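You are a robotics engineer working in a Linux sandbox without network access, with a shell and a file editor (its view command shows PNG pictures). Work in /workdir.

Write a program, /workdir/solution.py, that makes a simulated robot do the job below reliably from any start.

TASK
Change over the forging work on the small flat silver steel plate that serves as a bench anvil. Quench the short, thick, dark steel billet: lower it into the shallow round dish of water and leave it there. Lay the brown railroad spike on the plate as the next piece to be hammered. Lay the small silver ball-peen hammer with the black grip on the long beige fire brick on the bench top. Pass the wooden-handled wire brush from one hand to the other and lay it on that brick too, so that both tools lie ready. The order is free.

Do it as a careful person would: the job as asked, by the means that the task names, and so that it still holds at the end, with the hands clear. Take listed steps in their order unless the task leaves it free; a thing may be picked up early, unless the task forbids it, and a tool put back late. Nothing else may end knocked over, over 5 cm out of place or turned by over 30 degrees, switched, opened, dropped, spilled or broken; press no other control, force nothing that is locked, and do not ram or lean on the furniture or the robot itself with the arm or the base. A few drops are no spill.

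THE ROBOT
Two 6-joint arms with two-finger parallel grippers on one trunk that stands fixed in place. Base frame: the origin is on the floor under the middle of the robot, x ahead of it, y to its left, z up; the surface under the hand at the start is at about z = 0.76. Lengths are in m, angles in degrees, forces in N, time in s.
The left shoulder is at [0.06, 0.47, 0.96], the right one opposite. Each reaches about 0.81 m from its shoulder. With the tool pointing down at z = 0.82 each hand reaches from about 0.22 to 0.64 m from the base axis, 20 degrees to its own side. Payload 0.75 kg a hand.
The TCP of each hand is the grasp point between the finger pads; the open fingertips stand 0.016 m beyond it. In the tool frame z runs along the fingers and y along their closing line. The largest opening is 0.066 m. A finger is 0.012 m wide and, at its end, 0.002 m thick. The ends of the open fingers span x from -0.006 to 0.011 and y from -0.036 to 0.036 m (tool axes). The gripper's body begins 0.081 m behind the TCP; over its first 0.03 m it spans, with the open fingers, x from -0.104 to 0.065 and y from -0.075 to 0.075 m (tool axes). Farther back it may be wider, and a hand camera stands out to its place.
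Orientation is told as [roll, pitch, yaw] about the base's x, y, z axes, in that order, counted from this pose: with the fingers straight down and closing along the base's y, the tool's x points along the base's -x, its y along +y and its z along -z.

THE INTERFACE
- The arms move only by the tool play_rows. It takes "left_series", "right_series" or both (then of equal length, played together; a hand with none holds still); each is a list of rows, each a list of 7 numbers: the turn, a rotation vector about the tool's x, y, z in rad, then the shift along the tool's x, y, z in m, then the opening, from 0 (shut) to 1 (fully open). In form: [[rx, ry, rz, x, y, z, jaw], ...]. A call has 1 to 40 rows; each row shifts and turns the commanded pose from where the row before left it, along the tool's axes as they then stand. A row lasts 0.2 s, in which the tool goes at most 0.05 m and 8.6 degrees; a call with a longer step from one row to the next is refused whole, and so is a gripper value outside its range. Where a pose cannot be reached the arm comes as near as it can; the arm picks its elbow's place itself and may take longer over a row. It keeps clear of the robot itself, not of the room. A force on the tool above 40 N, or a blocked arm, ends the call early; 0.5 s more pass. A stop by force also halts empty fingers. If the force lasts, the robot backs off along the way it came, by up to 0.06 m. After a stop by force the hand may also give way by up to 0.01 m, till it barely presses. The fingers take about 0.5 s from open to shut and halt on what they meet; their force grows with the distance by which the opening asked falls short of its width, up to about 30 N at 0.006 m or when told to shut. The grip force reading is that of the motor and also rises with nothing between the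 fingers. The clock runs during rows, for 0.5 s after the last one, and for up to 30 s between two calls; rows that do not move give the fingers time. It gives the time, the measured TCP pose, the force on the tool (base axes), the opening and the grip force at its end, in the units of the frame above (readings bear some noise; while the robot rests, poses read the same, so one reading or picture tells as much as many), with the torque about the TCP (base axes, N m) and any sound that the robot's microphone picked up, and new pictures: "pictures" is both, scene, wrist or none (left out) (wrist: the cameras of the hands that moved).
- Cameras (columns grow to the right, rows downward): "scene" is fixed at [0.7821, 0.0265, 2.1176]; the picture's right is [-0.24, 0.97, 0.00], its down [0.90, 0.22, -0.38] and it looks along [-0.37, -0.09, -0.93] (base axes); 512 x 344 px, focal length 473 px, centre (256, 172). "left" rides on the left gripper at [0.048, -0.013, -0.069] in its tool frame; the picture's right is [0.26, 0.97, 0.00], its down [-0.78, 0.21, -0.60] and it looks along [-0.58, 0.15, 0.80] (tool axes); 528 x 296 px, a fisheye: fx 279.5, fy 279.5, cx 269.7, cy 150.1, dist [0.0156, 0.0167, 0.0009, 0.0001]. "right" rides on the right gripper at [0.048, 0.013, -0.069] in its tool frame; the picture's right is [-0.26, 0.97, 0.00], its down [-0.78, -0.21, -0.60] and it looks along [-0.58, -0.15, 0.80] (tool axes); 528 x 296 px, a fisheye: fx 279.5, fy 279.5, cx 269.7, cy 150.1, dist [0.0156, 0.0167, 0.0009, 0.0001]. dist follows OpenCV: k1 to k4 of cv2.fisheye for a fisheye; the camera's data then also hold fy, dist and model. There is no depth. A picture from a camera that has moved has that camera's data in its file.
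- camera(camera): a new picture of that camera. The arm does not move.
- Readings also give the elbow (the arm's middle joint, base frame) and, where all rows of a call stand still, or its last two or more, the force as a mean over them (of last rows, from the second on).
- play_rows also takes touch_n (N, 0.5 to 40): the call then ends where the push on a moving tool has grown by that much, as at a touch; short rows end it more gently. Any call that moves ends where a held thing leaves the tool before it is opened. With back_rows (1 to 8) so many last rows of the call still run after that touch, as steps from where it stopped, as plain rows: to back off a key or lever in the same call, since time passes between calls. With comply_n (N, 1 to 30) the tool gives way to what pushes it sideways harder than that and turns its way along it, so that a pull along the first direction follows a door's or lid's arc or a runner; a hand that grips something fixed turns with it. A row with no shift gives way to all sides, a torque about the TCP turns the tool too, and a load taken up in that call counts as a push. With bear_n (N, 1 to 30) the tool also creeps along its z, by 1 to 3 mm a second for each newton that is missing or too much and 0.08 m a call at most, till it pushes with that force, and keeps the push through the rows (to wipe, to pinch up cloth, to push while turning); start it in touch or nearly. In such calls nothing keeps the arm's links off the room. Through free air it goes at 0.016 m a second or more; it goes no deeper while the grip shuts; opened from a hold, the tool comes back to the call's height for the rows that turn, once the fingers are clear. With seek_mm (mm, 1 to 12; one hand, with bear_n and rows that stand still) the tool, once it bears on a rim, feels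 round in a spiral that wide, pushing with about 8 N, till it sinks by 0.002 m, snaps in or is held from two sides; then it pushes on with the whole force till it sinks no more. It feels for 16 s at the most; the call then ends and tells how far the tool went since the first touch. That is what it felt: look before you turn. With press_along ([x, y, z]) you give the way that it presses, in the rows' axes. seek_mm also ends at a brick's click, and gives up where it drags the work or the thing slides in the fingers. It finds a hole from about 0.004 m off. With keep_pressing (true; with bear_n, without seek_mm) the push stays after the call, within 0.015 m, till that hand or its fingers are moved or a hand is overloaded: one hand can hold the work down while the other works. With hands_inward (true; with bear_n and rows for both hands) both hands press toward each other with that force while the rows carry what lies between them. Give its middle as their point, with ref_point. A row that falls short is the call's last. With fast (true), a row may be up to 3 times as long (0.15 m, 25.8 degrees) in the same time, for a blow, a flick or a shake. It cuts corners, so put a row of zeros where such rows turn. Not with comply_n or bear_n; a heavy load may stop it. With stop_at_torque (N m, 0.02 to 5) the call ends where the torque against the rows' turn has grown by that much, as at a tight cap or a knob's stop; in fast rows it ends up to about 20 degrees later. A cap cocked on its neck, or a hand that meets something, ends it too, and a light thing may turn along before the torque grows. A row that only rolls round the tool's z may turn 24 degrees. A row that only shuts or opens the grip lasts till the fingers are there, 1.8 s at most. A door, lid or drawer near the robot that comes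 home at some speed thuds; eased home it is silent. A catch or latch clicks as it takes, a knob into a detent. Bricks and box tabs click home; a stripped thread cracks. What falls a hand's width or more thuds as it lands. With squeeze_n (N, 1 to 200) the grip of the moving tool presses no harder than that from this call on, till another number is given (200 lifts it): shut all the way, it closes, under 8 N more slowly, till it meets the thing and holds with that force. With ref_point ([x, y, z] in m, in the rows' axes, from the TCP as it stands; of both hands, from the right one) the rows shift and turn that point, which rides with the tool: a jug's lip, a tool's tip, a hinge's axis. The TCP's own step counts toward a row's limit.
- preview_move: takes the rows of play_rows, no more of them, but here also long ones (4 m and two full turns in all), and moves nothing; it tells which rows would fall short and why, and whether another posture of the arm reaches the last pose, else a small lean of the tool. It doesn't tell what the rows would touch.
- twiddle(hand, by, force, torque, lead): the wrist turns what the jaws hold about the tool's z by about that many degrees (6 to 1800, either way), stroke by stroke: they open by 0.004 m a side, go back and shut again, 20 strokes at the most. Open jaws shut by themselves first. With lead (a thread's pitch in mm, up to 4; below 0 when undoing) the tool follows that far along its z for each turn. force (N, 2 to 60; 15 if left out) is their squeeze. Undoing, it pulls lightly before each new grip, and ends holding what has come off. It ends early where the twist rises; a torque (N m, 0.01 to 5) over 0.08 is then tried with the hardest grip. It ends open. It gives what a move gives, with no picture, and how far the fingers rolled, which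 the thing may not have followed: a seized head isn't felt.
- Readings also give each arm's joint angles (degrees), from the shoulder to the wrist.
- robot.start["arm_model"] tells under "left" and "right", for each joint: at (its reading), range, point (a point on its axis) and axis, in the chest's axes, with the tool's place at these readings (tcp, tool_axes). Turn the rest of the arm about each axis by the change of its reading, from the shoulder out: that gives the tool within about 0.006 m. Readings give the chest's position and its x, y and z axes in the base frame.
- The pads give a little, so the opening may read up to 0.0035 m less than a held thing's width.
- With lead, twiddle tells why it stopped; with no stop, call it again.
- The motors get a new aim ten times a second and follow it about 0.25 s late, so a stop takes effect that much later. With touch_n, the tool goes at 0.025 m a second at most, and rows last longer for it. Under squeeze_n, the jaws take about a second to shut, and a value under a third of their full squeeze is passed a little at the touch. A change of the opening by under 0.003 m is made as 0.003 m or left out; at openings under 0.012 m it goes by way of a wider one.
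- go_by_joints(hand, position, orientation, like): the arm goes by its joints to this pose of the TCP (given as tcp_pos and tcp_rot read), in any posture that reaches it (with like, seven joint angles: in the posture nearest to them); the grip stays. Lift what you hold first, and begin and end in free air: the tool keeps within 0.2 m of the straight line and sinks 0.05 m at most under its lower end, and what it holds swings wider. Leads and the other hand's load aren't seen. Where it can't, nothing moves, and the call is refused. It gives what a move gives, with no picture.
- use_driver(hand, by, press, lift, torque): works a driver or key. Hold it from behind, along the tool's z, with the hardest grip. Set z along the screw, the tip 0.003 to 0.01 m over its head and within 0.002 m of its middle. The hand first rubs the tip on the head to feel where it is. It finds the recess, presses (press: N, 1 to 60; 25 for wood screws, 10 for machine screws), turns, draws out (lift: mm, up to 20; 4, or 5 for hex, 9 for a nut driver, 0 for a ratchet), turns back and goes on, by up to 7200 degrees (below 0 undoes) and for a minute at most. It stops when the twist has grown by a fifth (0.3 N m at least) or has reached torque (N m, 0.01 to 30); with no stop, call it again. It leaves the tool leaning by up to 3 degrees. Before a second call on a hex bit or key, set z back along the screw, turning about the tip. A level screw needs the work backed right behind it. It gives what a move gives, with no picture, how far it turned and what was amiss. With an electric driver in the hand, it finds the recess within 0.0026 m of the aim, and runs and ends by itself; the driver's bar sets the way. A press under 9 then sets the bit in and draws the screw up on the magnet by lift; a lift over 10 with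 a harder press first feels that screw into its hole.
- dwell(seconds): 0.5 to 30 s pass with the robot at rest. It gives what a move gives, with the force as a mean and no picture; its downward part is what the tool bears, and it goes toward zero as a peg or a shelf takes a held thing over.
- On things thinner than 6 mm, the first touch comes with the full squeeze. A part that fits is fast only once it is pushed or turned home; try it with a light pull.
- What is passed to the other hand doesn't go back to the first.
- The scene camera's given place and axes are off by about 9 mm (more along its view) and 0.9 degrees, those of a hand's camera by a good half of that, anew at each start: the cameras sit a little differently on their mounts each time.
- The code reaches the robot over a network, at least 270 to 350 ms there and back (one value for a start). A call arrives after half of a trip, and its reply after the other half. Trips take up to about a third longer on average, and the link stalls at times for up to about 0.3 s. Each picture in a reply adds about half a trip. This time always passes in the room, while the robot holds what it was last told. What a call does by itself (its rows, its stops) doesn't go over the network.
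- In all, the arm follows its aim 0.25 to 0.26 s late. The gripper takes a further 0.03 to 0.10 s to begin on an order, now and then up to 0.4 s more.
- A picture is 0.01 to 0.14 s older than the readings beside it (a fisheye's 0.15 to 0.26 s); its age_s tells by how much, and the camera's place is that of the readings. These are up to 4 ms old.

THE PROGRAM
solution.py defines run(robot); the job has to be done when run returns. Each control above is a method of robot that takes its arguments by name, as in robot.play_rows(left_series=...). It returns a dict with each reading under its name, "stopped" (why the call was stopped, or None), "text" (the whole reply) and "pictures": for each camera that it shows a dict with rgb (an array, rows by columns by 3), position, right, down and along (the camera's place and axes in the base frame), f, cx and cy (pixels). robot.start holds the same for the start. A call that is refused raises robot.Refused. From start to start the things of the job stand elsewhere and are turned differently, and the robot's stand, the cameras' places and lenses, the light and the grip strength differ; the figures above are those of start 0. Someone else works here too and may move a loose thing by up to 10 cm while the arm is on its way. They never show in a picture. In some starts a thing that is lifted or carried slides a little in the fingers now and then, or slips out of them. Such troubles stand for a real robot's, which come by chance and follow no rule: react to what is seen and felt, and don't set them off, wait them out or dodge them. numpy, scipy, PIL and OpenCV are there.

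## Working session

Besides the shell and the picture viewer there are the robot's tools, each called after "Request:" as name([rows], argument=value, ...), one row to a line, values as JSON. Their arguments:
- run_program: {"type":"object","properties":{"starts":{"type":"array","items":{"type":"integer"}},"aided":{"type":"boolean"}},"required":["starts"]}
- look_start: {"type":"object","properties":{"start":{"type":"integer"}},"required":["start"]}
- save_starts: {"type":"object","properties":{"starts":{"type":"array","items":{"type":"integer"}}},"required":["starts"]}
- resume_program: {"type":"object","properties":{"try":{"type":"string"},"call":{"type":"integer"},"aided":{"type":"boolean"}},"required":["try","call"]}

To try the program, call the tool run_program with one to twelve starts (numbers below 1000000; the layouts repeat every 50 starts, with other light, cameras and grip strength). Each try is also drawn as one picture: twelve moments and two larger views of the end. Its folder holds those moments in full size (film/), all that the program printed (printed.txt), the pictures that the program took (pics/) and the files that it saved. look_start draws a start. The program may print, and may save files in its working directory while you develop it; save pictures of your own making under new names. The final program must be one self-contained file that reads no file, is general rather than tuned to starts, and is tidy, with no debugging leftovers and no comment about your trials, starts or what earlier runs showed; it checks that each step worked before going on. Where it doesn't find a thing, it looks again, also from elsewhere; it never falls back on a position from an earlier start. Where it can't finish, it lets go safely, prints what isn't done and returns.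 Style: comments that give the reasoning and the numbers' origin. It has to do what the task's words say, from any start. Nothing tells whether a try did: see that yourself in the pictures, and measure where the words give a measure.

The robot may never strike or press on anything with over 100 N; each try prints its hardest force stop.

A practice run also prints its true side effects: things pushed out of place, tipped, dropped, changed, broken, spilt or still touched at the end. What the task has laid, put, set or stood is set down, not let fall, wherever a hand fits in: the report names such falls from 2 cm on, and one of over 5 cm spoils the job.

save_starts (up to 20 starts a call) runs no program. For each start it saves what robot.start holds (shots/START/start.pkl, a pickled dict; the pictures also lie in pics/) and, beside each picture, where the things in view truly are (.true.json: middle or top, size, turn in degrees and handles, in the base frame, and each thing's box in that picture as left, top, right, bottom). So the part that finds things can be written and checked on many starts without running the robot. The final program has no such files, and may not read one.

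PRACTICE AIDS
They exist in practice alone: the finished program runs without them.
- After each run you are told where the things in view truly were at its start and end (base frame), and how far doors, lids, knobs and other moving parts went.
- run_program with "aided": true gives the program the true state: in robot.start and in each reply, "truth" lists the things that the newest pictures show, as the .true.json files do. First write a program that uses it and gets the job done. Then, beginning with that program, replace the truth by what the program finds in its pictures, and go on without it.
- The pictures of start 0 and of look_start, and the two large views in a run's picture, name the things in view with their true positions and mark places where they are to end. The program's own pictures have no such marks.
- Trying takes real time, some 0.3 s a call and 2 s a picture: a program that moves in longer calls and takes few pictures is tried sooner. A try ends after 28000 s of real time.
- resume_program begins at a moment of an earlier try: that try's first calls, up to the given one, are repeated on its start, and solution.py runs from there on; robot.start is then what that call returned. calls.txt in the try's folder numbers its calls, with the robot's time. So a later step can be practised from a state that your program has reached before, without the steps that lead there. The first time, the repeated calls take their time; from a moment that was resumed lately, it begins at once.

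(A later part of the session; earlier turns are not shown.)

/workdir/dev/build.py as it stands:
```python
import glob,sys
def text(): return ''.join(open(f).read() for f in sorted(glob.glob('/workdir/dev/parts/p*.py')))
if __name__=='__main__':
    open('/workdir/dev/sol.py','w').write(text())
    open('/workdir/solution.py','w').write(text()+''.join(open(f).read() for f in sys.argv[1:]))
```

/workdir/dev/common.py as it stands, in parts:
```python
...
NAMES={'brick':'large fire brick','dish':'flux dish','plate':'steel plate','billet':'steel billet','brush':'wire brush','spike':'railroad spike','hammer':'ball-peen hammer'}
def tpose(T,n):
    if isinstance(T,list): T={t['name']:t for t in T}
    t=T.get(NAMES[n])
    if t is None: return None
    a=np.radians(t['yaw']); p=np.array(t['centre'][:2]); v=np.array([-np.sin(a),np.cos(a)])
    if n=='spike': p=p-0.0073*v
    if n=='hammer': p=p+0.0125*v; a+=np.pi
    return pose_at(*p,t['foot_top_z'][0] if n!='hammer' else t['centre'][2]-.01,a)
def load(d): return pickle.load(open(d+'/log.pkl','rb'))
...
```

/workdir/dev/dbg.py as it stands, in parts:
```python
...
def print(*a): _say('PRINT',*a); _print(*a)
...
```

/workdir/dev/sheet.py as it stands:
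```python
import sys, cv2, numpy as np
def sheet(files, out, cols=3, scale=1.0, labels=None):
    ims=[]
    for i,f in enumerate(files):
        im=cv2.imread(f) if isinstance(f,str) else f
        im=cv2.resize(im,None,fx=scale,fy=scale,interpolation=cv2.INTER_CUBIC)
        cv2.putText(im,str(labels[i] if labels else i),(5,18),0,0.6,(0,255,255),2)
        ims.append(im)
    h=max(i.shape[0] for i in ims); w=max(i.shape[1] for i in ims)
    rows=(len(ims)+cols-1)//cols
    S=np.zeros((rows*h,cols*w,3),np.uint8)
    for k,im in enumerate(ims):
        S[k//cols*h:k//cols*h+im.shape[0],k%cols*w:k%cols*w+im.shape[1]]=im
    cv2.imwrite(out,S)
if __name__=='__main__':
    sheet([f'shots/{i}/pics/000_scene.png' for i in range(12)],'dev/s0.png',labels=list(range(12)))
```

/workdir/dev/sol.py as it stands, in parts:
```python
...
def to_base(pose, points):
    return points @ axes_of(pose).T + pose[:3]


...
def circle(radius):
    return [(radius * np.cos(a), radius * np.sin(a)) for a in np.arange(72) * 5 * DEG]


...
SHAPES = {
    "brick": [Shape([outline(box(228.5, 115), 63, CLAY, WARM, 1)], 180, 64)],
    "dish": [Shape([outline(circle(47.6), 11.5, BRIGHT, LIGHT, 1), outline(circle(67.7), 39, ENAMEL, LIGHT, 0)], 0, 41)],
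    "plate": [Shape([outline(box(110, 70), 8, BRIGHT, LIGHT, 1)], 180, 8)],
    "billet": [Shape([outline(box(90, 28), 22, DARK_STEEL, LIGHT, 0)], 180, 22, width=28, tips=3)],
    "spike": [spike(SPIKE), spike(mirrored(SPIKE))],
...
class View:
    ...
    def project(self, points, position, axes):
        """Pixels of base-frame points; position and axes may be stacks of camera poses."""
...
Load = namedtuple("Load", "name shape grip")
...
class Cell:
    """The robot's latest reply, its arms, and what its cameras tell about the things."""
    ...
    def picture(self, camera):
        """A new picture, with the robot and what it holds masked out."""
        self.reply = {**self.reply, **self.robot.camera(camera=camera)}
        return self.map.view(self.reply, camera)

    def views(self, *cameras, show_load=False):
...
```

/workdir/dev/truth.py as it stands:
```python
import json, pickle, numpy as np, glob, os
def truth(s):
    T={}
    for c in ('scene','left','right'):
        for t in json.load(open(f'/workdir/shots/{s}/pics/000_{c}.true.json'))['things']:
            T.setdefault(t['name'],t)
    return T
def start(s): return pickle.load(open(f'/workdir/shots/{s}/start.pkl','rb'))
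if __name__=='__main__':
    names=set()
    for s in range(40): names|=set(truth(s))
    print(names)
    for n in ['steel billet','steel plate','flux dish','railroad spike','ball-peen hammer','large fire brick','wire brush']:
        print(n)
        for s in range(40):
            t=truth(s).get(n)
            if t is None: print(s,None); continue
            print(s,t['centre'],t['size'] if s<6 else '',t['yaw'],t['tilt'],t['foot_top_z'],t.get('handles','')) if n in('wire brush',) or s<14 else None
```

```bash
cd /workdir; cat runs/011_start3/trace.txt | cut -c1-220; echo ------; cat runs/011_start0/trace.txt | cut -c1-220; cat runs/011_start0/printed.txt | tail -20
```

```text
  0 t0 > survey
  3 t0   search brick (scene) [[ 0.2 -0.6] [ 0.7  0.5]] -> (shape0,[532 -282 760 115 0 0])
  3 t0   search dish (scene) [[ 0.2 -0.6] [ 0.7  0.5]] -> (shape0,[484 322 760 0 0 0])
  3 t0   search plate (scene) [[ 0.2 -0.6] [ 0.7  0.5]] -> (shape0,[422 74 760 92 0 0])
  3 t0   search billet (scene) [[ 0.2 -0.6] [ 0.7  0.5]] -> (shape0,[424 74 768 90 0 0])
  3 t0   search spike (scene) [[ 0.2 -0.6] [ 0.7  0.5]] -> (shape0,[330 60 760 92 0 0])
  3 t0   search hammer (scene) [[ 0.2 -0.6] [ 0.7  0.5]] -> (shape0,[332 -248 760 92 0 0])
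  3 t0   search brush (scene) [[ 0.2 -0.6] [ 0.7  0.5]] -> (shape0,[270 204 760 270 0 0])
  3 t0 > transfer billet
  3 t0   best_pick billet (left,right) <72> -> (0.00446,left,[0 0 21 180 10 0],0.009)
 12 t0   still billet (left) False found 0.36 share 1.00 [421 72 768 91 -0 0] [421 72 768 90 0 0]
 12 t0   search billet (left) [[ 0.3 -0. ] [ 0.5  0.2]] -> None
 12 t0 PRINT Trying again: the billet isn't where it was.
 12 t0 > let_go
 15 t42 > survey
 16 t0   search billet (scene) [[ 0.2 -0.6] [ 0.7  0.5]] -> (shape0,[421 72 768 90 0 0])
 16 t0 > transfer billet
 16 t0   best_pick billet (left,right) <72> -> (0.00453,left,[0 0 21 180 10 0],0.009)
 18 t0   still billet (left) False found 0.35 share 1.00 [422 72 768 90 -0 0] [422 72 768 90 0 0]
 18 t0   search billet (left) [[ 0.3 -0. ] [ 0.5  0.2]] -> None
 18 t0 PRINT Trying again: the billet isn't where it was.
 18 t0 > let_go
 21 t57 > survey
 22 t0   search billet (scene) [[ 0.2 -0.6] [ 0.7  0.5]] -> (shape0,[421 72 768 90 0 0])
 22 t0 > transfer billet
 22 t0   best_pick billet (left,right) <72> -> (0.00452,left,[0 0 21 180 10 0],0.009)
 24 t0   still billet (left) False found 0.35 share 1.00 [422 72 768 90 -0 0] [422 72 768 90 0 0]
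 24 t0   search billet (left) [[ 0.3 -0. ] [ 0.5  0.2]] -> None
 24 t0 PRINT Trying again: the billet isn't where it was.
 24 t0 > let_go
 27 t72 > survey
 28 t0   search billet (scene) [[ 0.2 -0.6] [ 0.7  0.5]] -> (shape0,[421 72 768 90 0 0])
 28 t0 > transfer billet
 28 t0   best_pick billet (left,right) <72> -> (0.00452,left,[0 0 21 180 10 0],0.009)
 30 t0   still billet (left) False found 0.35 share 1.00 [422 72 768 90 -0 0] [420 72 768 90 0 0]
 30 t0   search billet (left) [[ 0.3 -0. ] [ 0.5  0.2]] -> None
 30 t0 PRINT Trying again: the billet isn't where it was.
 30 t0 > let_go
 33 t87 > survey
 34 t0   search billet (scene) [[ 0.2 -0.6] [ 0.7  0.5]] -> (shape0,[421 72 768 90 0 0])
 34 t0 > transfer spike
 34 t0   best_pick spike (left,right) <150> -> (inf,None,None,None)
 34 t0   best_pick spike (left,right) <191> -> (0.83,left,[10 0 19 180 -10 0],0.009)
 36 t0 > grasp left spike [10 0 19 180 -10 0] 0.009
 41 t104 > lay left <191>
 42 t106     held left spike [330 60 760 92 -0 0] true [0.314, 0.07, 0.802] 92.0 3 [0.79, 0.813] w 0.0156
 43 t108     held left spike [323 72 794 92 3 1] true [0.32, 0.058, 0.829] 91.0 1 [0.819, 0.839] w 0.0156
 44 t112     held left spike [329 59 821 92 -0 0] true [0.364, 0.29, 0.842] 89.0 3 [0.83, 0.855] w 0.0156
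 45 t114     held left spike [371 291 835 90 -2 0] true [0.368, 0.288, 0.814] 89.0 4 [0.8, 0.828] w 0.0156
 46 t115     held left spike [375 289 806 90 -3 -2] true [0.363, 0.299, 0.788] 89.0 1 [0.778, 0.797] w 0.0156
 47 t118     held left spike [370 300 780 90 -0 -0] true [0.364, 0.298, 0.768] 89.0 0 [0.76, 0.776] w 0.0156
 47 t118   feel_down 0.032 -> True
 49 t122   release left -> (Load(spike,[9 0 19 180 -10 0]),[371 299 760 90 -0 -0])
 49 t122 > survey
 53 t0 > transfer spike
 53 t0   best_pick spike (left,right) <150> -> (inf,None,None,None)
 53 t0   best_pick spike (left,right) <190> -> (0.424,left,[10 0 19 180 10 0],0.009)
 55 t0 > grasp left spike [10 0 19 180 10 0] 0.009
 63 t151 > lay left <190>
 64 t152     held left spike [369 300 760 90 -0 -0] true [0.355, 0.302, 0.781] 90.0 2 [0.772, 0.791] w 0.0156
 65 t154     held left spike [364 304 773 90 1 1] true [0.36, 0.301, 0.791] 90.0 0 [0.782, 0.799] w 0.0156
 66 t155     held left spike [368 303 783 90 0 -0] true [0.36, 0.301, 0.791] 90.0 0 [0.783, 0.8] w 0.0156
 67 t157     held left spike [368 303 783 90 0 -0] true [0.361, 0.3, 0.792] 90.0 0 [0.783, 0.8] w 0.0156
 68 t158     held left spike [370 302 784 90 0 -0] true [0.362, 0.298, 0.792] 90.0 1 [0.783, 0.801] w 0.0156
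 69 t160     held left spike [371 300 784 90 -0 -1] true [0.363, 0.298, 0.79] 89.0 0 [0.782, 0.799] w 0.0156
 70 t162     held left spike [371 299 782 90 -0 -0] true [0.365, 0.296, 0.768] 89.0 0 [0.76, 0.776] w 0.0156
 70 t162   feel_down 0.032 -> True
 72 t166   release left -> (Load(spike,[10 0 17 180 10 -0]),[374 298 760 90 -0 -0])
 72 t166 > survey
 76 t0 > transfer spike
 76 t0   best_pick spike (left,right) <150> -> (inf,None,None,None)
 76 t0   best_pick spike (left,right) <187> -> (0.524,left,[10 0 19 180 10 0],0.009)
 78 t0 > grasp left spike [10 0 19 180 10 0] 0.009
 83 t190 > lay left <187>
 84 t192     held left spike [374 298 760 90 -0 -0] true [0.356, 0.3, 0.776] 89.0 2 [0.766, 0.785] w 0.0156
 85 t194     held left spike [365 302 767 90 1 2] true [0.362, 0.298, 0.79] 89.0 0 [0.782, 0.798] w 0.0156
 86 t195     held left spike [370 300 782 90 0 1] true [0.362, 0.298, 0.792] 89.0 0 [0.784, 0.801] w 0.0156
 87 t196     held left spike [372 299 784 90 -0 0] true [0.363, 0.297, 0.792] 89.0 1 [0.783, 0.8] w 0.0156
 88 t198     held left spike [372 299 784 90 -0 -0] true [0.362, 0.298, 0.79] 89.0 1 [0.781, 0.799] w 0.0156
 89 t200     held left spike [371 300 782 90 -0 -0] true [0.364, 0.297, 0.789] 89.0 2 [0.779, 0.798] w 0.0156
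 89 t200   feel_down 0.032 -> True
 89 t200 PRINT Trying again: something is in the way under the spike.
 89 t200 > let_go
 89 t200 > lay left <187>
 90 t202     held left spike [373 299 781 90 -1 -1] true [0.363, 0.297, 0.789] 89.0 1 [0.779, 0.798] w 0.0156
 91 t203     held left spike [372 299 780 90 -1 -1] true [0.363, 0.297, 0.788] 89.0 1 [0.779, 0.798] w 0.0156
 92 t206     held left spike [372 299 780 90 -1 -1] true [0.366, 0.296, 0.768] 89.0 1 [0.76, 0.777] w 0.0156
 92 t206   feel_down 0.032 -> True
 94 t210   release left -> (Load(spike,[9 0 19 180 10 0]),[375 298 760 90 -1 -1])
 96 t216 > survey
 97 t0 > transfer spike
 97 t0   best_pick spike (left,right) <150> -> (inf,None,None,None)
 97 t0   best_pick spike (left,right) <187> -> (0.618,left,[10 0 18 180 0 0],0.009)
 99 t0 > grasp left spike [10 0 18 180 0 0] 0.009
104 t232 > lay left <187>
105 t234     held left spike [374 297 760 90 -0 -0] true [0.358, 0.3, 0.775] 89.0 2 [0.765, 0.784] w 0.0156
106 t236     held left spike [367 301 767 90 1 2] true [0.365, 0.297, 0.791] 89.0 1 [0.782, 0.8] w 0.0156
107 t237     held left spike [374 298 784 90 -0 -1] true [0.361, 0.299, 0.791] 90.0 0 [0.782, 0.799] w 0.0156
108 t238     held left spike [370 301 783 90 0 -0] true [0.362, 0.299, 0.791] 90.0 0 [0.782, 0.799] w 0.0156
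109 t240     held left spike [370 300 783 90 0 -0] true [0.362, 0.298, 0.791] 89.0 1 [0.782, 0.8] w 0.0156
110 t242     held left spike [371 299 783 90 -0 -0] true [0.362, 0.298, 0.791] 90.0 1 [0.782, 0.8] w 0.0156
111 t243     held left spike [370 299 783 90 -0 -0] true [0.362, 0.298, 0.791] 90.0 1 [0.782, 0.8] w 0.0156
112 t246     held left spike [371 300 783 90 -0 -0] true [0.362, 0.298, 0.77] 89.0 1 [0.761, 0.779] w 0.0156
112 t246   feel_down 0.032 -> True
114 t250   release left -> (Load(spike,[9 0 17 180 -0 -0]),[371 300 762 90 -0 -0])
114 t250 > survey
118 t0 > transfer hammer
118 t0   best_pick hammer (left,right) <100> -> (0.13,right,[54 0 19 0 10 0],0.009)
127 t0 > grasp right hammer [54 0 19 0 10 0] 0.009
132 t283 > lay right None
133 t286     held right hammer [322 -243 760 90 0 -0] true [0.305, -0.252, 0.839] -90.0 89 [0.826, 0.851] w 0.0207
134 t288     held right hammer [318 -252 829 90 -2 2] true [0.312, -0.245, 0.855] -91.0 91 [0.84, 0.87] w 0.0207
135 t292     held right hammer [325 -245 846 90 0 -0] true [0.5, -0.319, 0.86] -67.0 93 [0.843, 0.878] w 0.0207
136 t0     held right hammer [515 -314 857 114 1 -2] true [0.5, -0.319, 0.86] -67.0 93 [0.843, 0.878] w 0.0206
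137 t0     held right hammer [515 -314 857 114 1 -2] true [0.5, -0.319, 0.861] -67.0 93 [0.843, 0.878] w 0.0206
138 t295     held right hammer [515 -314 857 114 1 -2] true [0.501, -0.319, 0.86] -67.0 93 [0.843, 0.877] w 0.0206
139 t296     held right hammer [516 -314 856 114 1 -2] true [0.501, -0.322, 0.849] -67.0 92 [0.834, 0.864] w 0.0206
140 t298     held right hammer [515 -317 845 115 0 -1] true [0.498, -0.323, 0.845] -66.0 92 [0.831, 0.859] w 0.0206
141 t299     held right hammer [513 -318 841 115 0 0] true [0.498, -0.323, 0.845] -66.0 91 [0.831, 0.859] w 0.0206
142 t301     held right hammer [513 -318 841 115 0 0] true [0.499, -0.323, 0.839] -66.0 91 [0.825, 0.852] w 0.0206
142 t301   feel_down 0.032 -> True
144 t306   release right -> (Load(hammer,[56 0 20 0 10 0]),[514 -318 835 115 0 0])
144 t306 > survey
146 t0 > transfer brush
146 t0   best_pass left right -> (2.78,left,[5 0 37 0 35 0],0.009)
148 t0 > grasp left brush [5 0 37 0 35 0] 0.009
156 t331 > hand_over left right
157 t333     held left brush [270 201 760 -90 -0 -0] true [0.262, 0.205, 0.798] -89.0 1 [0.776, 0.82] w 0.0294
158 t335     held left brush [265 207 778 -90 -2 -1] true [0.267, 0.2, 0.81] -89.0 1 [0.786, 0.833] w 0.0294
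159 t338     held left brush [270 200 790 -89 0 0] true [0.358, 0.019, 0.829] -90.0 2 [0.805, 0.852] w 0.0294
160 t339     held left brush [362 20 809 -90 1 1] true [0.356, 0.02, 0.818] -90.0 1 [0.796, 0.84] w 0.0294
161 t343     held left brush [360 21 798 -90 -0 0] true [0.356, 0.019, 0.818] -90.0 1 [0.796, 0.84] w 0.0294
162 t0     held left brush [360 19 799 -90 -0 0] true [0.356, 0.019, 0.818] -90.0 1 [0.796, 0.84] w 0.0294
163 t0     held left brush [360 19 799 -90 -0 0] true [0.356, 0.018, 0.818] -90.0 1 [0.796, 0.84] w 0.0294
164 t0     held left brush [360 19 799 -90 -0 0] true [0.356, 0.018, 0.818] -90.0 1 [0.796, 0.84] w 0.0294
165 t348     held left brush [360 19 799 -90 -0 0] true [0.356, 0.018, 0.818] -90.0 1 [0.797, 0.84] w 0.0294
166 t349     held left brush [360 19 799 -90 0 0] true [0.356, 0.018, 0.818] -90.0 1 [0.796, 0.84] w 0.0294
167 t352     held left brush [360 19 799 -90 0 0] true [0.356, 0.018, 0.818] -90.0 1 [0.796, 0.84] w 0.0294
168 t353     held left brush [360 19 798 -90 -0 0] true [0.356, 0.018, 0.818] -90.0 1 [0.796, 0.84] w 0.0294
169 t355     held left brush [360 19 798 -90 0 0] true [0.357, 0.018, 0.818] -89.0 1 [0.797, 0.84] w 0.0294
170 t356     held right brush [360 18 799 -90 0 0] true [0.356, 0.017, 0.818] -89.0 1 [0.796, 0.839] w 0.0292
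171 t359     held right brush [359 18 798 -90 0 0] true [0.356, 0.017, 0.817] -89.0 1 [0.795, 0.838] w 0.0292
172 t363     held right brush [359 18 797 -90 0 0] true [0.356, 0.016, 0.816] -89.0 1 [0.793, 0.838] w 0.0292
172 t363 > lay right None
173 t366     held right brush [359 17 796 -90 0 0] true [0.353, 0.011, 0.864] -90.0 3 [0.836, 0.891] w 0.0292
174 t367     held right brush [356 11 844 -90 2 -2] true [0.357, 0.018, 0.89] -89.0 1 [0.868, 0.912] w 0.0292
175 t374     held right brush [360 18 870 -90 0 0] true [0.536, -0.249, 0.906] -65.0 8 [0.883, 0.929] w 0.0292
176 t0     held right brush [544 -246 888 -66 -1 8] true [0.536, -0.249, 0.906] -65.0 8 [0.883, 0.929] w 0.0292
177 t0     held right brush [544 -246 888 -66 -1 8] true [0.536, -0.249, 0.906] -65.0 8 [0.883, 0.929] w 0.0292
178 t377     held right brush [544 -246 888 -66 -1 8] true [0.536, -0.25, 0.882] -64.0 8 [0.86, 0.904] w 0.0292
179 t378     held right brush [543 -246 865 -65 -1 8] true [0.534, -0.254, 0.862] -65.0 6 [0.839, 0.885] w 0.0292
180 t380     held right brush [541 -251 844 -66 -0 6] true [0.535, -0.253, 0.852] -65.0 6 [0.829, 0.875] w 0.0292
180 t380   feel_down 0.032 -> True
182 t385   release right -> (Load(brush,[99 0 36 180 35 0]),[542 -250 835 -66 -0 6])
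182 t385 > survey
184 t0 PRINT Not done: the billet isn't on the dish.
184 t0 PRINT Not done: the spike isn't on the plate.
184 t0 cpu 32 wall 654
------
  0 t0 > survey
  3 t0   search brick (scene) [[ 0.2 -0.6] [ 0.7  0.5]] -> (shape0,[512 -332 760 58 0 0])
  3 t0   search dish (scene) [[ 0.2 -0.6] [ 0.7  0.5]] -> (shape0,[418 96 760 0 0 0])
  3 t0   search plate (scene) [[ 0.2 -0.6] [ 0.7  0.5]] -> (shape0,[428 -84 760 92 0 0])
  3 t0   search billet (scene) [[ 0.2 -0.6] [ 0.7  0.5]] -> (shape0,[426 -84 768 90 0 0])
  3 t0   search spike (scene) [[ 0.2 -0.6] [ 0.7  0.5]] -> (shape0,[338 -108 760 270 0 0])
  3 t0   search hammer (scene) [[ 0.2 -0.6] [ 0.7  0.5]] -> (shape0,[338 -402 760 92 0 0])
  3 t0   search brush (scene) [[ 0.2 -0.6] [ 0.7  0.5]] -> (shape0,[296 174 760 98 0 0])
  3 t0 > transfer billet
  3 t0   best_pick billet (left,right) <72> -> (2.37,right,[0 0 22 0 20 0],0.009)
 12 t0 > grasp right billet [0 0 22 0 20 0] 0.009
 17 t41 > lay right None
 18 t44     held right billet [415 -78 768 91 0 0] true [0.413, -0.089, 0.811] -90.0 3 [0.797, 0.824] w 0.0276
 19 t45     held right billet [407 -87 800 90 -3 2] true [0.421, -0.079, 0.838] -90.0 1 [0.827, 0.85] w 0.0276
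 20 t49     held right billet [415 -78 826 90 -0 0] true [0.417, 0.101, 0.86] -121.0 13 [0.839, 0.881] w 0.0276
 21 t0     held right billet [412 106 848 60 12 -1] true [0.417, 0.101, 0.86] -121.0 13 [0.839, 0.881] w 0.0276
 22 t0     held right billet [412 106 848 60 12 -1] true [0.417, 0.101, 0.86] -121.0 13 [0.839, 0.881] w 0.0276
 23 t52     held right billet [412 106 847 60 12 -1] true [0.418, 0.102, 0.826] -121.0 13 [0.805, 0.847] w 0.0276
 24 t54     held right billet [413 107 814 60 12 -1] true [0.412, 0.099, 0.805] -122.0 11 [0.786, 0.825] w 0.0276
 25 t55     held right billet [406 102 792 59 10 -0] true [0.41, 0.098, 0.794] -122.0 11 [0.775, 0.813] w 0.0276
 25 t55   feel_down 0.032 -> True
 27 t59   release right -> (Load(billet,[1 0 22 0 20 -0]),[404 101 781 59 10 -0])
 27 t59 > survey
 29 t0   still billet (scene) False found 0.35 share 1.00 [404 101 764 59 0 0] [406 99 764 68 0 0]
 29 t0   search billet (scene) [[ 0.2 -0.6] [ 0.7  0.5]] -> None
 29 t0 > transfer spike
 29 t0   best_pick spike (left,right) <150> -> (0.00672,right,[10 0 19 180 10 0],0.009)
 31 t0 > grasp right spike [10 0 19 180 10 0] 0.009
 37 t80 > lay right None
 38 t82     held right spike [323 -101 760 -90 -0 -0] true [0.331, -0.108, 0.776] -90.0 1 [0.767, 0.786] w 0.0155
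 39 t83     held right spike [319 -108 769 -90 2 -1] true [0.334, -0.105, 0.794] -90.0 1 [0.785, 0.802] w 0.0155
 40 t85     held right spike [322 -105 786 -90 1 -1] true [0.427, -0.075, 0.811] -91.0 2 [0.8, 0.821] w 0.0155
 41 t0     held right spike [414 -73 803 -90 -1 1] true [0.427, -0.075, 0.811] -91.0 2 [0.8, 0.821] w 0.0155
 42 t0     held right spike [414 -73 803 -90 -1 1] true [0.427, -0.075, 0.811] -91.0 2 [0.8, 0.822] w 0.0155
 42 t0   still plate (right,scene) False found 0.23 share 0.58 [414 -79 760 90 0 0] [410 -27 760 95 0 0]
 42 t0 PRINT Trying again: the plate isn't where it was.
 42 t0 > let_go
 42 t0 > lay right <350>
 43 t89     held right spike [414 -73 803 -90 -1 1] true [0.335, -0.102, 0.797] -91.0 0 [0.789, 0.806] w 0.0155
< truncated lines 199-244 >
...0.79, 0.808] w 0.0155
 90 t176     held right spike [322 -99 791 -90 0 -0] true [0.334, -0.097, 0.799] -91.0 2 [0.788, 0.809] w 0.0155
 91 t177     held right spike [323 -96 790 -90 -1 0] true [0.332, -0.099, 0.795] -91.0 2 [0.784, 0.805] w 0.0155
 92 t178     held right spike [321 -99 787 -90 -1 1] true [0.331, -0.1, 0.789] -91.0 1 [0.779, 0.799] w 0.0155
 93 t181     held right spike [320 -100 781 -90 -0 0] true [0.331, -0.1, 0.768] -91.0 0 [0.76, 0.776] w 0.0155
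 93 t181   feel_down 0.032 -> True
 95 t186   release right -> (Load(spike,[10 0 19 180 10 0]),[320 -100 760 -90 -0 0])
 96 t189 > survey
 97 t0   search billet (scene) [[ 0.2 -0.6] [ 0.7  0.5]] -> (shape0,[407 99 764 65 0 0])
 97 t0 > transfer spike
 97 t0   best_pick spike (left,right) <150> -> (0.00822,right,[10 0 19 180 10 0],0.009)
 99 t0 > grasp right spike [10 0 19 180 10 0] 0.009
105 t206 > lay right None
106 t208     held right spike [319 -99 760 -91 -0 -0] true [0.325, -0.108, 0.777] -91.0 2 [0.767, 0.788] w 0.0155
107 t210     held right spike [314 -107 770 -91 2 -1] true [0.329, -0.104, 0.797] -91.0 0 [0.789, 0.805] w 0.0155
108 t212     held right spike [318 -103 789 -91 1 -0] true [0.429, -0.072, 0.812] -90.0 2 [0.801, 0.822] w 0.0155
109 t0     held right spike [418 -69 804 -90 -1 1] true [0.429, -0.072, 0.812] -90.0 2 [0.801, 0.822] w 0.0155
110 t0     held right spike [418 -69 804 -90 -1 1] true [0.43, -0.072, 0.812] -90.0 2 [0.801, 0.822] w 0.0155
110 t0   still plate (right,scene) False found 0.22 share 0.58 [415 -79 760 90 0 0] [413 -27 760 92 0 0]
110 t0 PRINT Trying again: the plate isn't where it was.
110 t0 > let_go
110 t0 > lay right <349>
111 t216     held right spike [418 -69 804 -90 -1 1] true [0.334, -0.101, 0.801] -91.0 0 [0.792, 0.809] w 0.0155
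112 t217     held right spike [324 -101 792 -90 0 -0] true [0.337, -0.098, 0.801] -91.0 2 [0.791, 0.811] w 0.0155
113 t219     held right spike [326 -97 792 -90 -1 1] true [0.332, -0.099, 0.795] -90.0 2 [0.785, 0.806] w 0.0155
114 t220     held right spike [321 -98 787 -90 -1 1] true [0.33, -0.102, 0.787] -90.0 1 [0.778, 0.796] w 0.0155
115 t223     held right spike [319 -101 779 -90 0 0] true [0.329, -0.101, 0.768] -90.0 0 [0.76, 0.776] w 0.0155
115 t223   feel_down 0.032 -> True
117 t227   release right -> (Load(spike,[9 0 19 180 10 -0]),[319 -100 760 -90 0 -0])
118 t231 > survey
119 t0   still billet (scene) False found 0.38 share 1.00 [409 98 764 64 -0 0] [409 98 764 62 0 0]
119 t0   search billet (scene) [[ 0.2 -0.6] [ 0.7  0.5]] -> None
119 t0 > transfer hammer
119 t0   best_pick hammer (left,right) <100> -> (0.0598,right,[54 0 19 0 10 0],0.009)
121 t0 > grasp right hammer [54 0 19 0 10 0] 0.009
129 t252 > lay right None
130 t255     held right hammer [321 -391 760 90 -0 0] true [0.305, -0.398, 0.846] -90.0 90 [0.835, 0.857] w 0.0208
131 t257     held right hammer [315 -395 836 91 -1 2] true [0.31, -0.393, 0.854] -90.0 91 [0.84, 0.868] w 0.0208
132 t260     held right hammer [320 -390 845 91 1 0] true [0.456, -0.335, 0.86] -124.0 91 [0.844, 0.875] w 0.0208
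133 t0     held right hammer [464 -336 851 56 1 -0] true [0.457, -0.335, 0.86] -124.0 91 [0.845, 0.875] w 0.0208
134 t0     held right hammer [464 -336 851 56 1 -0] true [0.457, -0.335, 0.86] -124.0 91 [0.845, 0.875] w 0.0208
134 t0   still brick (right,scene) False found 0.22 share 0.59 [499 -326 760 56 -0 -0] [509 -312 760 58 0 0]
134 t0 PRINT Trying again: the brick isn't where it was.
134 t0 > let_go
134 t0 > lay right <216>
135 t264     held right hammer [464 -336 851 56 1 -0] true [0.364, -0.299, 0.852] -121.0 91 [0.841, 0.864] w 0.0208
136 t267     held right hammer [371 -301 843 60 -1 0] true [0.367, -0.295, 0.798] -121.0 92 [0.782, 0.814] w 0.0208
137 t268     held right hammer [375 -298 789 59 1 -0] true [0.363, -0.298, 0.79] -120.0 91 [0.776, 0.804] w 0.0208
138 t271     held right hammer [371 -300 781 60 0 -0] true [0.363, -0.298, 0.77] -120.0 91 [0.758, 0.782] w 0.0208
138 t271   feel_down 0.032 -> True
140 t275   release right -> (Load(hammer,[54 0 20 0 10 0]),[371 -300 760 60 0 -0])
141 t279 > survey
142 t0   search billet (scene) [[ 0.2 -0.6] [ 0.7  0.5]] -> None
142 t0 > transfer hammer
142 t0   best_pick hammer (left,right) <100> -> (0.184,right,[54 0 19 0 10 0],0.009)
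144 t0 > grasp right hammer [54 0 19 0 10 0] 0.009
149 t296 > lay right None
150 t299     held right hammer [370 -301 760 60 0 -0] true [0.354, -0.303, 0.838] -121.0 90 [0.824, 0.852] w 0.0205
151 t300     held right hammer [362 -307 830 60 -3 1] true [0.363, -0.299, 0.853] -121.0 91 [0.84, 0.866] w 0.0205
152 t302     held right hammer [371 -302 845 61 -0 0] true [0.458, -0.331, 0.863] -125.0 92 [0.845, 0.881] w 0.0205
153 t0     held right hammer [466 -334 854 57 2 -0] true [0.458, -0.331, 0.863] -125.0 92 [0.845, 0.881] w 0.0205
154 t0     held right hammer [466 -334 854 57 2 -0] true [0.459, -0.331, 0.863] -125.0 92 [0.845, 0.881] w 0.0205
154 t0   still brick (right,scene) False found 0.21 share 0.56 [499 -325 760 57 -0 -0] [507 -311 760 55 0 0]
154 t0 PRINT Trying again: the brick isn't where it was.
154 t0 > let_go
154 t0 > lay right <216>
155 t307     held right hammer [466 -334 854 57 2 -0] true [0.367, -0.294, 0.855] -121.0 91 [0.841, 0.87] w 0.0205
156 t309     held right hammer [375 -298 847 60 0 0] true [0.369, -0.292, 0.803] -121.0 92 [0.783, 0.822] w 0.0205
157 t311     held right hammer [377 -295 794 60 2 -1] true [0.363, -0.296, 0.788] -121.0 91 [0.774, 0.802] w 0.0205
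158 t314     held right hammer [371 -300 779 60 0 -0] true [0.363, -0.296, 0.77] -121.0 91 [0.757, 0.782] w 0.0205
158 t314   feel_down 0.032 -> True
160 t318   release right -> (Load(hammer,[54 0 19 0 10 0]),[371 -299 760 60 0 -0])
161 t321 > survey
162 t0   search billet (scene) [[ 0.2 -0.6] [ 0.7  0.5]] -> (shape0,[408 99 764 65 0 0])
162 t0 > transfer hammer
162 t0   best_pick hammer (left,right) <100> -> (0.163,right,[54 0 19 0 10 0],0.009)
164 t0 > grasp right hammer [54 0 19 0 10 0] 0.009
169 t338 > lay right None
170 t342     held right hammer [369 -299 760 60 0 0] true [0.355, -0.301, 0.836] -121.0 90 [0.824, 0.848] w 0.0205
171 t343     held right hammer [363 -306 828 60 -2 1] true [0.363, -0.297, 0.854] -121.0 91 [0.839, 0.869] w 0.0205
172 t345     held right hammer [371 -302 846 60 0 0] true [0.457, -0.329, 0.864] -125.0 92 [0.845, 0.883] w 0.0205
173 t0     held right hammer [464 -333 856 56 2 -0] true [0.457, -0.329, 0.864] -125.0 92 [0.845, 0.883] w 0.0205
174 t0     held right hammer [464 -333 856 56 2 -0] true [0.457, -0.329, 0.864] -125.0 92 [0.845, 0.883] w 0.0205
174 t0   still brick (right,scene) False found 0.22 share 0.59 [499 -325 760 57 -0 -0] [509 -311 760 58 0 0]
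174 t0 PRINT Trying again: the brick isn't where it was.
174 t0 > let_go
174 t0 > lay right <216>
175 t350     held right hammer [464 -333 856 56 2 -0] true [0.366, -0.294, 0.856] -122.0 91 [0.84, 0.872] w 0.0205
176 t352     held right hammer [373 -298 849 60 0 -0] true [0.369, -0.292, 0.804] -122.0 92 [0.783, 0.824] w 0.0205
177 t354     held right hammer [377 -297 796 60 2 -1] true [0.362, -0.295, 0.787] -122.0 91 [0.772, 0.802] w 0.0205
178 t356     held right hammer [370 -300 779 60 0 -0] true [0.362, -0.294, 0.77] -122.0 91 [0.757, 0.782] w 0.0205
178 t356   feel_down 0.032 -> True
180 t360   release right -> (Load(hammer,[56 0 19 0 10 -0]),[370 -299 761 60 0 -0])
181 t364 > survey
182 t0   still billet (scene) False found 0.39 share 1.00 [408 101 764 63 -0 0] [408 99 764 60 0 0]
182 t0   search billet (scene) [[ 0.2 -0.6] [ 0.7  0.5]] -> (shape0,[406 100 760 60 0 0])
182 t0 > transfer hammer
182 t0   best_pick hammer (left,right) <100> -> (0.14,right,[54 0 19 0 10 0],0.009)
184 t0 > grasp right hammer [54 0 19 0 10 0] 0.009
189 t381 > lay right None
190 t384     held right hammer [369 -299 760 59 0 0] true [0.354, -0.3, 0.837] -122.0 90 [0.824, 0.85] w 0.0205
191 t385     held right hammer [361 -305 829 60 -2 1] true [0.364, -0.296, 0.855] -122.0 91 [0.841, 0.869] w 0.0205
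192 t388     held right hammer [371 -301 847 59 0 0] true [0.461, -0.33, 0.865] -125.0 92 [0.847, 0.883] w 0.0205
193 t0     held right hammer [468 -333 856 57 2 -0] true [0.461, -0.33, 0.865] -125.0 92 [0.847, 0.883] w 0.0205
194 t0     held right hammer [468 -333 856 57 2 -0] true [0.461, -0.33, 0.865] -125.0 92 [0.847, 0.883] w 0.0205
194 t0   still brick (right,scene) False found 0.21 share 0.55 [499 -325 760 57 -0 -0] [507 -311 760 55 0 0]
194 t0 PRINT Trying again: the brick isn't where it was.
194 t0 > let_go
194 t0 > lay right <216>
195 t392     held right hammer [468 -333 856 57 2 -0] true [0.368, -0.294, 0.857] -122.0 91 [0.843, 0.872] w 0.0205
196 t395     held right hammer [375 -299 849 59 0 0] true [0.37, -0.292, 0.803] -122.0 92 [0.784, 0.821] w 0.0205
197 t396     held right hammer [377 -297 794 60 2 -1] true [0.364, -0.295, 0.788] -122.0 92 [0.773, 0.803] w 0.0205
198 t398     held right hammer [371 -300 780 60 0 -0] true [0.362, -0.296, 0.777] -121.0 91 [0.763, 0.79] w 0.0205
198 t398   feel_down 0.032 -> True
200 t402   release right -> (Load(hammer,[55 0 19 0 10 0]),[369 -300 768 60 -0 -0])
201 t406 > survey
202 t0   still billet (scene) False found 0.39 share 1.00 [407 102 760 60 -0 0] [405 100 760 65 0 0]
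202 t0   search billet (scene) [[ 0.2 -0.6] [ 0.7  0.5]] -> None
202 t0 > transfer brush
202 t0   best_pass left right -> (2.91,left,[100 0 37 180 35 0],0.009)
211 t0 > grasp left brush [100 0 37 180 35 0] 0.009
216 t438 > hand_over left right
217 t441     held left brush [288 182 759 97 0 0] true [0.283, 0.186, 0.831] 97.0 2 [0.808, 0.854] w 0.0291
218 t442     held left brush [277 187 810 97 1 2] true [0.293, 0.181, 0.844] 97.0 0 [0.823, 0.865] w 0.0291
219 t447     held left brush [289 182 823 97 -0 -0] true [0.399, -0.138, 0.85] 90.0 1 [0.829, 0.87] w 0.0291
220 t449     held left brush [397 -136 827 90 0 -1] true [0.4, -0.139, 0.845] 90.0 1 [0.823, 0.866] w 0.0291
221 t450     held left brush [397 -138 822 90 -0 -1] true [0.393, -0.141, 0.834] 90.0 0 [0.814, 0.854] w 0.0291
222 t452     held left brush [390 -139 810 90 0 0] true [0.393, -0.143, 0.834] 90.0 0 [0.814, 0.854] w 0.0291
223 t456     held left brush [390 -141 811 90 0 0] true [0.392, -0.143, 0.834] 90.0 0 [0.813, 0.854] w 0.0291
224 t0     held left brush [390 -141 811 90 0 -0] true [0.392, -0.143, 0.834] 90.0 0 [0.813, 0.854] w 0.0291
225 t0     held left brush [390 -141 811 90 0 -0] true [0.392, -0.143, 0.834] 90.0 0 [0.813, 0.854] w 0.0291
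226 t0     held left brush [390 -141 811 90 0 -0] true [0.392, -0.143, 0.834] 90.0 0 [0.813, 0.854] w 0.0291
227 t461     held left brush [390 -141 811 90 0 -0] true [0.392, -0.143, 0.833] 90.0 0 [0.813, 0.854] w 0.0291
228 t462     held left brush [390 -140 810 90 0 0] true [0.392, -0.143, 0.833] 90.0 0 [0.813, 0.854] w 0.0291
229 t465     held left brush [390 -140 810 90 0 0] true [0.392, -0.143, 0.833] 90.0 0 [0.812, 0.854] w 0.0291
230 t466     held left brush [390 -141 811 90 0 0] true [0.392, -0.143, 0.833] 90.0 0 [0.812, 0.854] w 0.0291
231 t468     held left brush [390 -141 811 90 0 0] true [0.393, -0.143, 0.832] 91.0 1 [0.81, 0.854] w 0.0291
232 t469     held right brush [389 -141 811 90 0 0] true [0.393, -0.144, 0.832] 91.0 1 [0.81, 0.853] w 0.0282
233 t472     held right brush [389 -142 811 90 -0 0] true [0.393, -0.144, 0.831] 91.0 0 [0.81, 0.852] w 0.0282
234 t476     held right brush [388 -142 809 90 -0 0] true [0.393, -0.144, 0.831] 91.0 0 [0.81, 0.851] w 0.0282
234 t476 > lay right None
235 t479     held right brush [389 -143 809 90 -0 0] true [0.39, -0.148, 0.847] 91.0 2 [0.824, 0.87] w 0.0282
236 t480     held right brush [384 -147 826 90 -2 2] true [0.395, -0.144, 0.867] 91.0 1 [0.845, 0.89] w 0.0282
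237 t483     held right brush [390 -142 845 91 1 0] true [0.512, -0.353, 0.867] 57.0 1 [0.844, 0.891] w 0.0282
238 t0     held right brush [509 -348 846 57 1 1] true [0.511, -0.353, 0.867] 57.0 1 [0.844, 0.891] w 0.0282
239 t0     held right brush [509 -348 846 57 1 1] true [0.511, -0.353, 0.867] 57.0 1 [0.844, 0.891] w 0.0282
239 t0   still brick (right,scene) False found 0.37 share 0.72 [499 -325 760 56 -0 -0] [509 -311 760 55 0 0]
239 t0 PRINT Trying again: the brick isn't where it was.
239 t0 > let_go
239 t0 > lay right <249>
240 t490     held right brush [509 -348 846 57 1 1] true [0.579, -0.051, 0.88] 60.0 2 [0.856, 0.905] w 0.0282
241 t493     held right brush [572 -46 858 60 2 -0] true [0.58, -0.049, 0.818] 61.0 2 [0.793, 0.844] w 0.0282
242 t494     held right brush [574 -44 796 60 2 -0] true [0.578, -0.055, 0.801] 60.0 0 [0.781, 0.822] w 0.0282
243 t496     held right brush [572 -50 780 59 0 -0] true [0.577, -0.056, 0.796] 60.0 1 [0.775, 0.817] w 0.0282
243 t496   feel_down 0.032 -> True
243 t496 Traceback (most recent call last):
  File "solution.py", line 1306, in run
    self.transfer(ready[0])
    ~~~~~~~~~~~~~^^^^^^^^^^
  File "solution.py", line 1337, in w
    r=fn(self,*a,**k)
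  File "solution.py", line 1272, in transfer
    self.lay(arm, places)
    ~~~~~~~~^^^^^^^^^^^^^
  File "solution.py", line 1337, in w
    r=fn(self,*a,**k)
  File "solution.py", line 1226, in lay
    raise Trouble(f"the {holder} isn't where it was")
<run_path>.Trouble: the brick isn't where it was

During handling of the above exception, another exception occurred:

Traceback (most recent call last):
  File "solution.py", line 1375, in run
    _S['job']=j=Job(_Proxy(robot)); j.run()
                                    ~~~~~^^
  File "solution.py", line 1309, in run
    self.let_go()
    ~~~~~~~~~~~^^
  File "solution.py", line 1337, in w
    r=fn(self,*a,**k)
  File "solution.py", line 1278, in let_go
    self.lay(arm, self.plan.free_places(arm.load.name, arm.load.shape, arm.pose()))
    ~~~~~~~~^^^^^^^^^^^^^^^^^^^^^^^^^^^^^^^^^^^^^^^^^^^^^^^^^^^^^^^^^^^^^^^^^^^^^^^
  File "solution.py", line 1337, in w
    r=fn(self,*a,**k)
  File "solution.py", line 1231, in lay
    raise Trouble(f"something is in the way under the {load.name}")
<run_path>.Trouble: something is in the way under the brush

243 t496 cpu 45 wall 3519
  File "<frozen runpy>", line 203, in _run_module_as_main
  File "<frozen runpy>", line 88, in _run_code
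  File "solution.py", line 1375, in run
    _S['job']=j=Job(_Proxy(robot)); j.run()
                                    ~~~~~^^
  File "solution.py", line 1309, in run
    self.let_go()
    ~~~~~~~~~~~^^
  File "solution.py", line 1337, in w
    r=fn(self,*a,**k)
  File "solution.py", line 1278, in let_go
    self.lay(arm, self.plan.free_places(arm.load.name, arm.load.shape, arm.pose()))
    ~~~~~~~~^^^^^^^^^^^^^^^^^^^^^^^^^^^^^^^^^^^^^^^^^^^^^^^^^^^^^^^^^^^^^^^^^^^^^^^
  File "solution.py", line 1337, in w
    r=fn(self,*a,**k)
  File "solution.py", line 1231, in lay
    raise Trouble(f"something is in the way under the {load.name}")
<run_path>.Trouble: something is in the way under the brush
```

```bash
cd /workdir/dev; python3 -c "
from common import *
L=load('../runs/011_start3')
for i,(m,r) in enumerate(L[:14]): print(i,m,list(r.get('pictures',{})), [k for k in r if k not in ('pictures',)][:30] if m=='camera' or i<2 else '')
r=[r for m,r in L if m=='camera'][0]
print(r['text']); print({k:v for k,v in list(r['pictures'].values())[0].items() if k!='rgb'})
r=[r for m,r in L if m=='play_rows'][0]
print(r['text'])
"
```

```text
0 start ['scene', 'right', 'left'] ['stopped', 'text', 't', 'left_tcp_pos', 'left_tcp_rot', 'left_wrist_force', 'left_ft_torque', 'left_grip_width', 'left_grasp_force', 'left_joint angles', 'left_elbow', 'right_tcp_pos', 'right_tcp_rot', 'right_wrist_force', 'right_ft_torque', 'right_grip_width', 'right_grasp_force', 'right_joint angles', 'right_elbow', 'chest position', 'chest axes', 'truth', 'arm_model']
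1 play_rows [] ['stopped', 'text', 't', 'left_tcp_pos', 'left_tcp_rot', 'left_wrist_force', 'left_mean force', 'left_ft_torque', 'left_grip_width', 'left_grasp_force', 'left_joint angles', 'left_elbow', 'right_tcp_pos', 'right_tcp_rot', 'right_wrist_force', 'right_mean force', 'right_ft_torque', 'right_grip_width', 'right_grasp_force', 'right_joint angles', 'right_elbow', "left joints allow a turn about the tool's z of", 'chest position', 'chest axes', 'truth', 'goal']
2 play_rows [] 
3 camera ['scene'] ['stopped', 'text', 'taken', 'truth', 'state', 'goal']
4 play_rows [] 
5 camera ['left'] ['stopped', 'text', 'taken', 'truth', 'state', 'goal']
6 play_rows [] 
7 camera ['left'] ['stopped', 'text', 'taken', 'truth', 'state', 'goal']
8 camera ['left'] ['stopped', 'text', 'taken', 'truth', 'state', 'goal']
9 play_rows [] 
10 camera ['left'] ['stopped', 'text', 'taken', 'truth', 'state', 'goal']
11 play_rows [] 
12 camera ['left'] ['stopped', 'text', 'taken', 'truth', 'state', 'goal']
13 play_rows [] 
taken
{'position': array([0.2, 0.1, 2.2]), 'right': array([-0.6, -0.8,  0. ]), 'down': array([-0.8,  0.6, -0.2]), 'along': array([ 0.1, -0.1, -1. ]), 'f': 472.6, 'cx': 256.0, 'cy': 172.0, 'age_s': 0.097}
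t: 3.2
left_tcp_pos: [0.0914, 0.2181, 1.0186]
left_tcp_rot: [0.5, 0.2, -79.8]
left_wrist_force: [2.5, -12.4, 6.3]
left_mean force: [2.42, -12.71, 5.26]
left_ft_torque: [0.27, 0.05, 0.02]
left_grip_width: 0.066
left_grasp_force: 0.1
left_joint angles: [83.3, -19.1, 0.0, 117.7, -0.5, 81.7, 3.5]
left_elbow: [0.0551, 0.512, 1.2631]
right_tcp_pos: [0.3403, -0.0972, 1.0452]
right_tcp_rot: [-0.5, 0.3, 0.1]
right_wrist_force: [1.4, 1.2, 1.8]
right_mean force: [1.9, 2.1, 1.86]
right_ft_torque: [-0.3, 0.18, 0.05]
right_grip_width: 0.066
right_grasp_force: 0.0
right_joint angles: [53.1, 22.5, 0.0, 61.6, 0.0, 96.5, 52.9]
right_elbow: [0.162, -0.3339, 1.2141]
left joints allow a turn about the tool's z of: [170.0, -170.0]
chest position: [-0.0001, 0.0, 0.9598]
chest axes: [[1.0, 0.0, 0.0], [0.0, 1.0, 0.0], [0.0, 0.0, 1.0]]
```

```bash
cd /workdir/dev; cat > replay.py <<'EOF'
from common import *
def cell_at(L,i):
    """A Cell whose map state is that logged at picture call i."""
    class R: start=L[0][1]
    c=Cell(R)
    r={}
    for m,q in L[:i+1]: r={**r,**q}
    x,shapes,loads=L[i][1]['state']
    c.map.x=x.copy(); c.map.shapes={n:SHAPES[n][int(v[5:])] for n,v in shapes.items()}
    c.reply=r
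    for a in c.arms:
        l=loads[a.hand]
        if l: a.load=Load(l[0],SHAPES[l[0]][0],l[1])
    return c
def view_at(L,i,c=None,show_load=False):
    c=c or cell_at(L,i)
    class R:
        @staticmethod
        def camera(camera): return L[i][1]
    c.robot=R
    return c,c.views(list(L[i][1]['pictures'])[0],show_load=show_load)[0]
def overlay(c,v,scale=2,names=None,poses=None):
    im=v.picture['rgb'][...,::-1].copy(); im=cv2.resize(im,None,fx=scale,fy=scale,interpolation=cv2.INTER_CUBIC)
    m=cv2.resize(v.clear,None,fx=scale,fy=scale)<.5; im[m]=im[m]//4*3+[60,0,0]
    items=[(s,c.map[n],(0,255,0)) for n,s in c.map.shapes.items() if not names or n in names]+(poses or [])
    for s,p,col in items:
        for q in v.project(to_base(p,s.points[::2]),v.position,v.axes):
            if np.isfinite(q).all() and abs(q).max()<3000: cv2.circle(im,(int((q[0]+.5)*scale),int((q[1]+.5)*scale)),1,col,-1)
    return im
EOF
python3 -c "
from replay import *
L=load('../runs/011_start0')
T=L[0][1]['truth']
c=cell_at(L,42)
for n in NAMES:
    if n in c.map.shapes: print(n, tpose(T,n)[:4]*[1000,1000,1000,57.3], c.map[n][:4]*[1000,1000,1000,57.3])
print(np.degrees(c.map['right','joints']),c.map['right','shift']*1000,c.map['scene']*[57.3,57.3,57.3,1000,1000,1000])
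ims=[]
for i in (41,42,133,134):
    c,v=view_at(L,i); ims.append(overlay(c,v))
sheet(ims,'a.png',cols=2,scale=.8)
"
```

```text
brick [ 500. -327.  760. -124.] [ 496.6 -325.5  760.1   56.5]
dish [414. 101. 760.  93.] [404.1 100.4 760.   -0.5]
plate [420. -80. 760. -90.] [413.8 -78.9 760.   90.5]
brush [293. 181. 760.  96.] [285.6 180.9 759.8  96.4]
hammer [ 322.5 -394.   760.    90. ] [ 320.3 -395.6  759.9   90.8]
[ 1.8 -0.   0.  -3.3  1.5 -4.5] [3.1 3.  1.9] [-0.   0.7 -0.7  3.7  2.4 -9.8]
```

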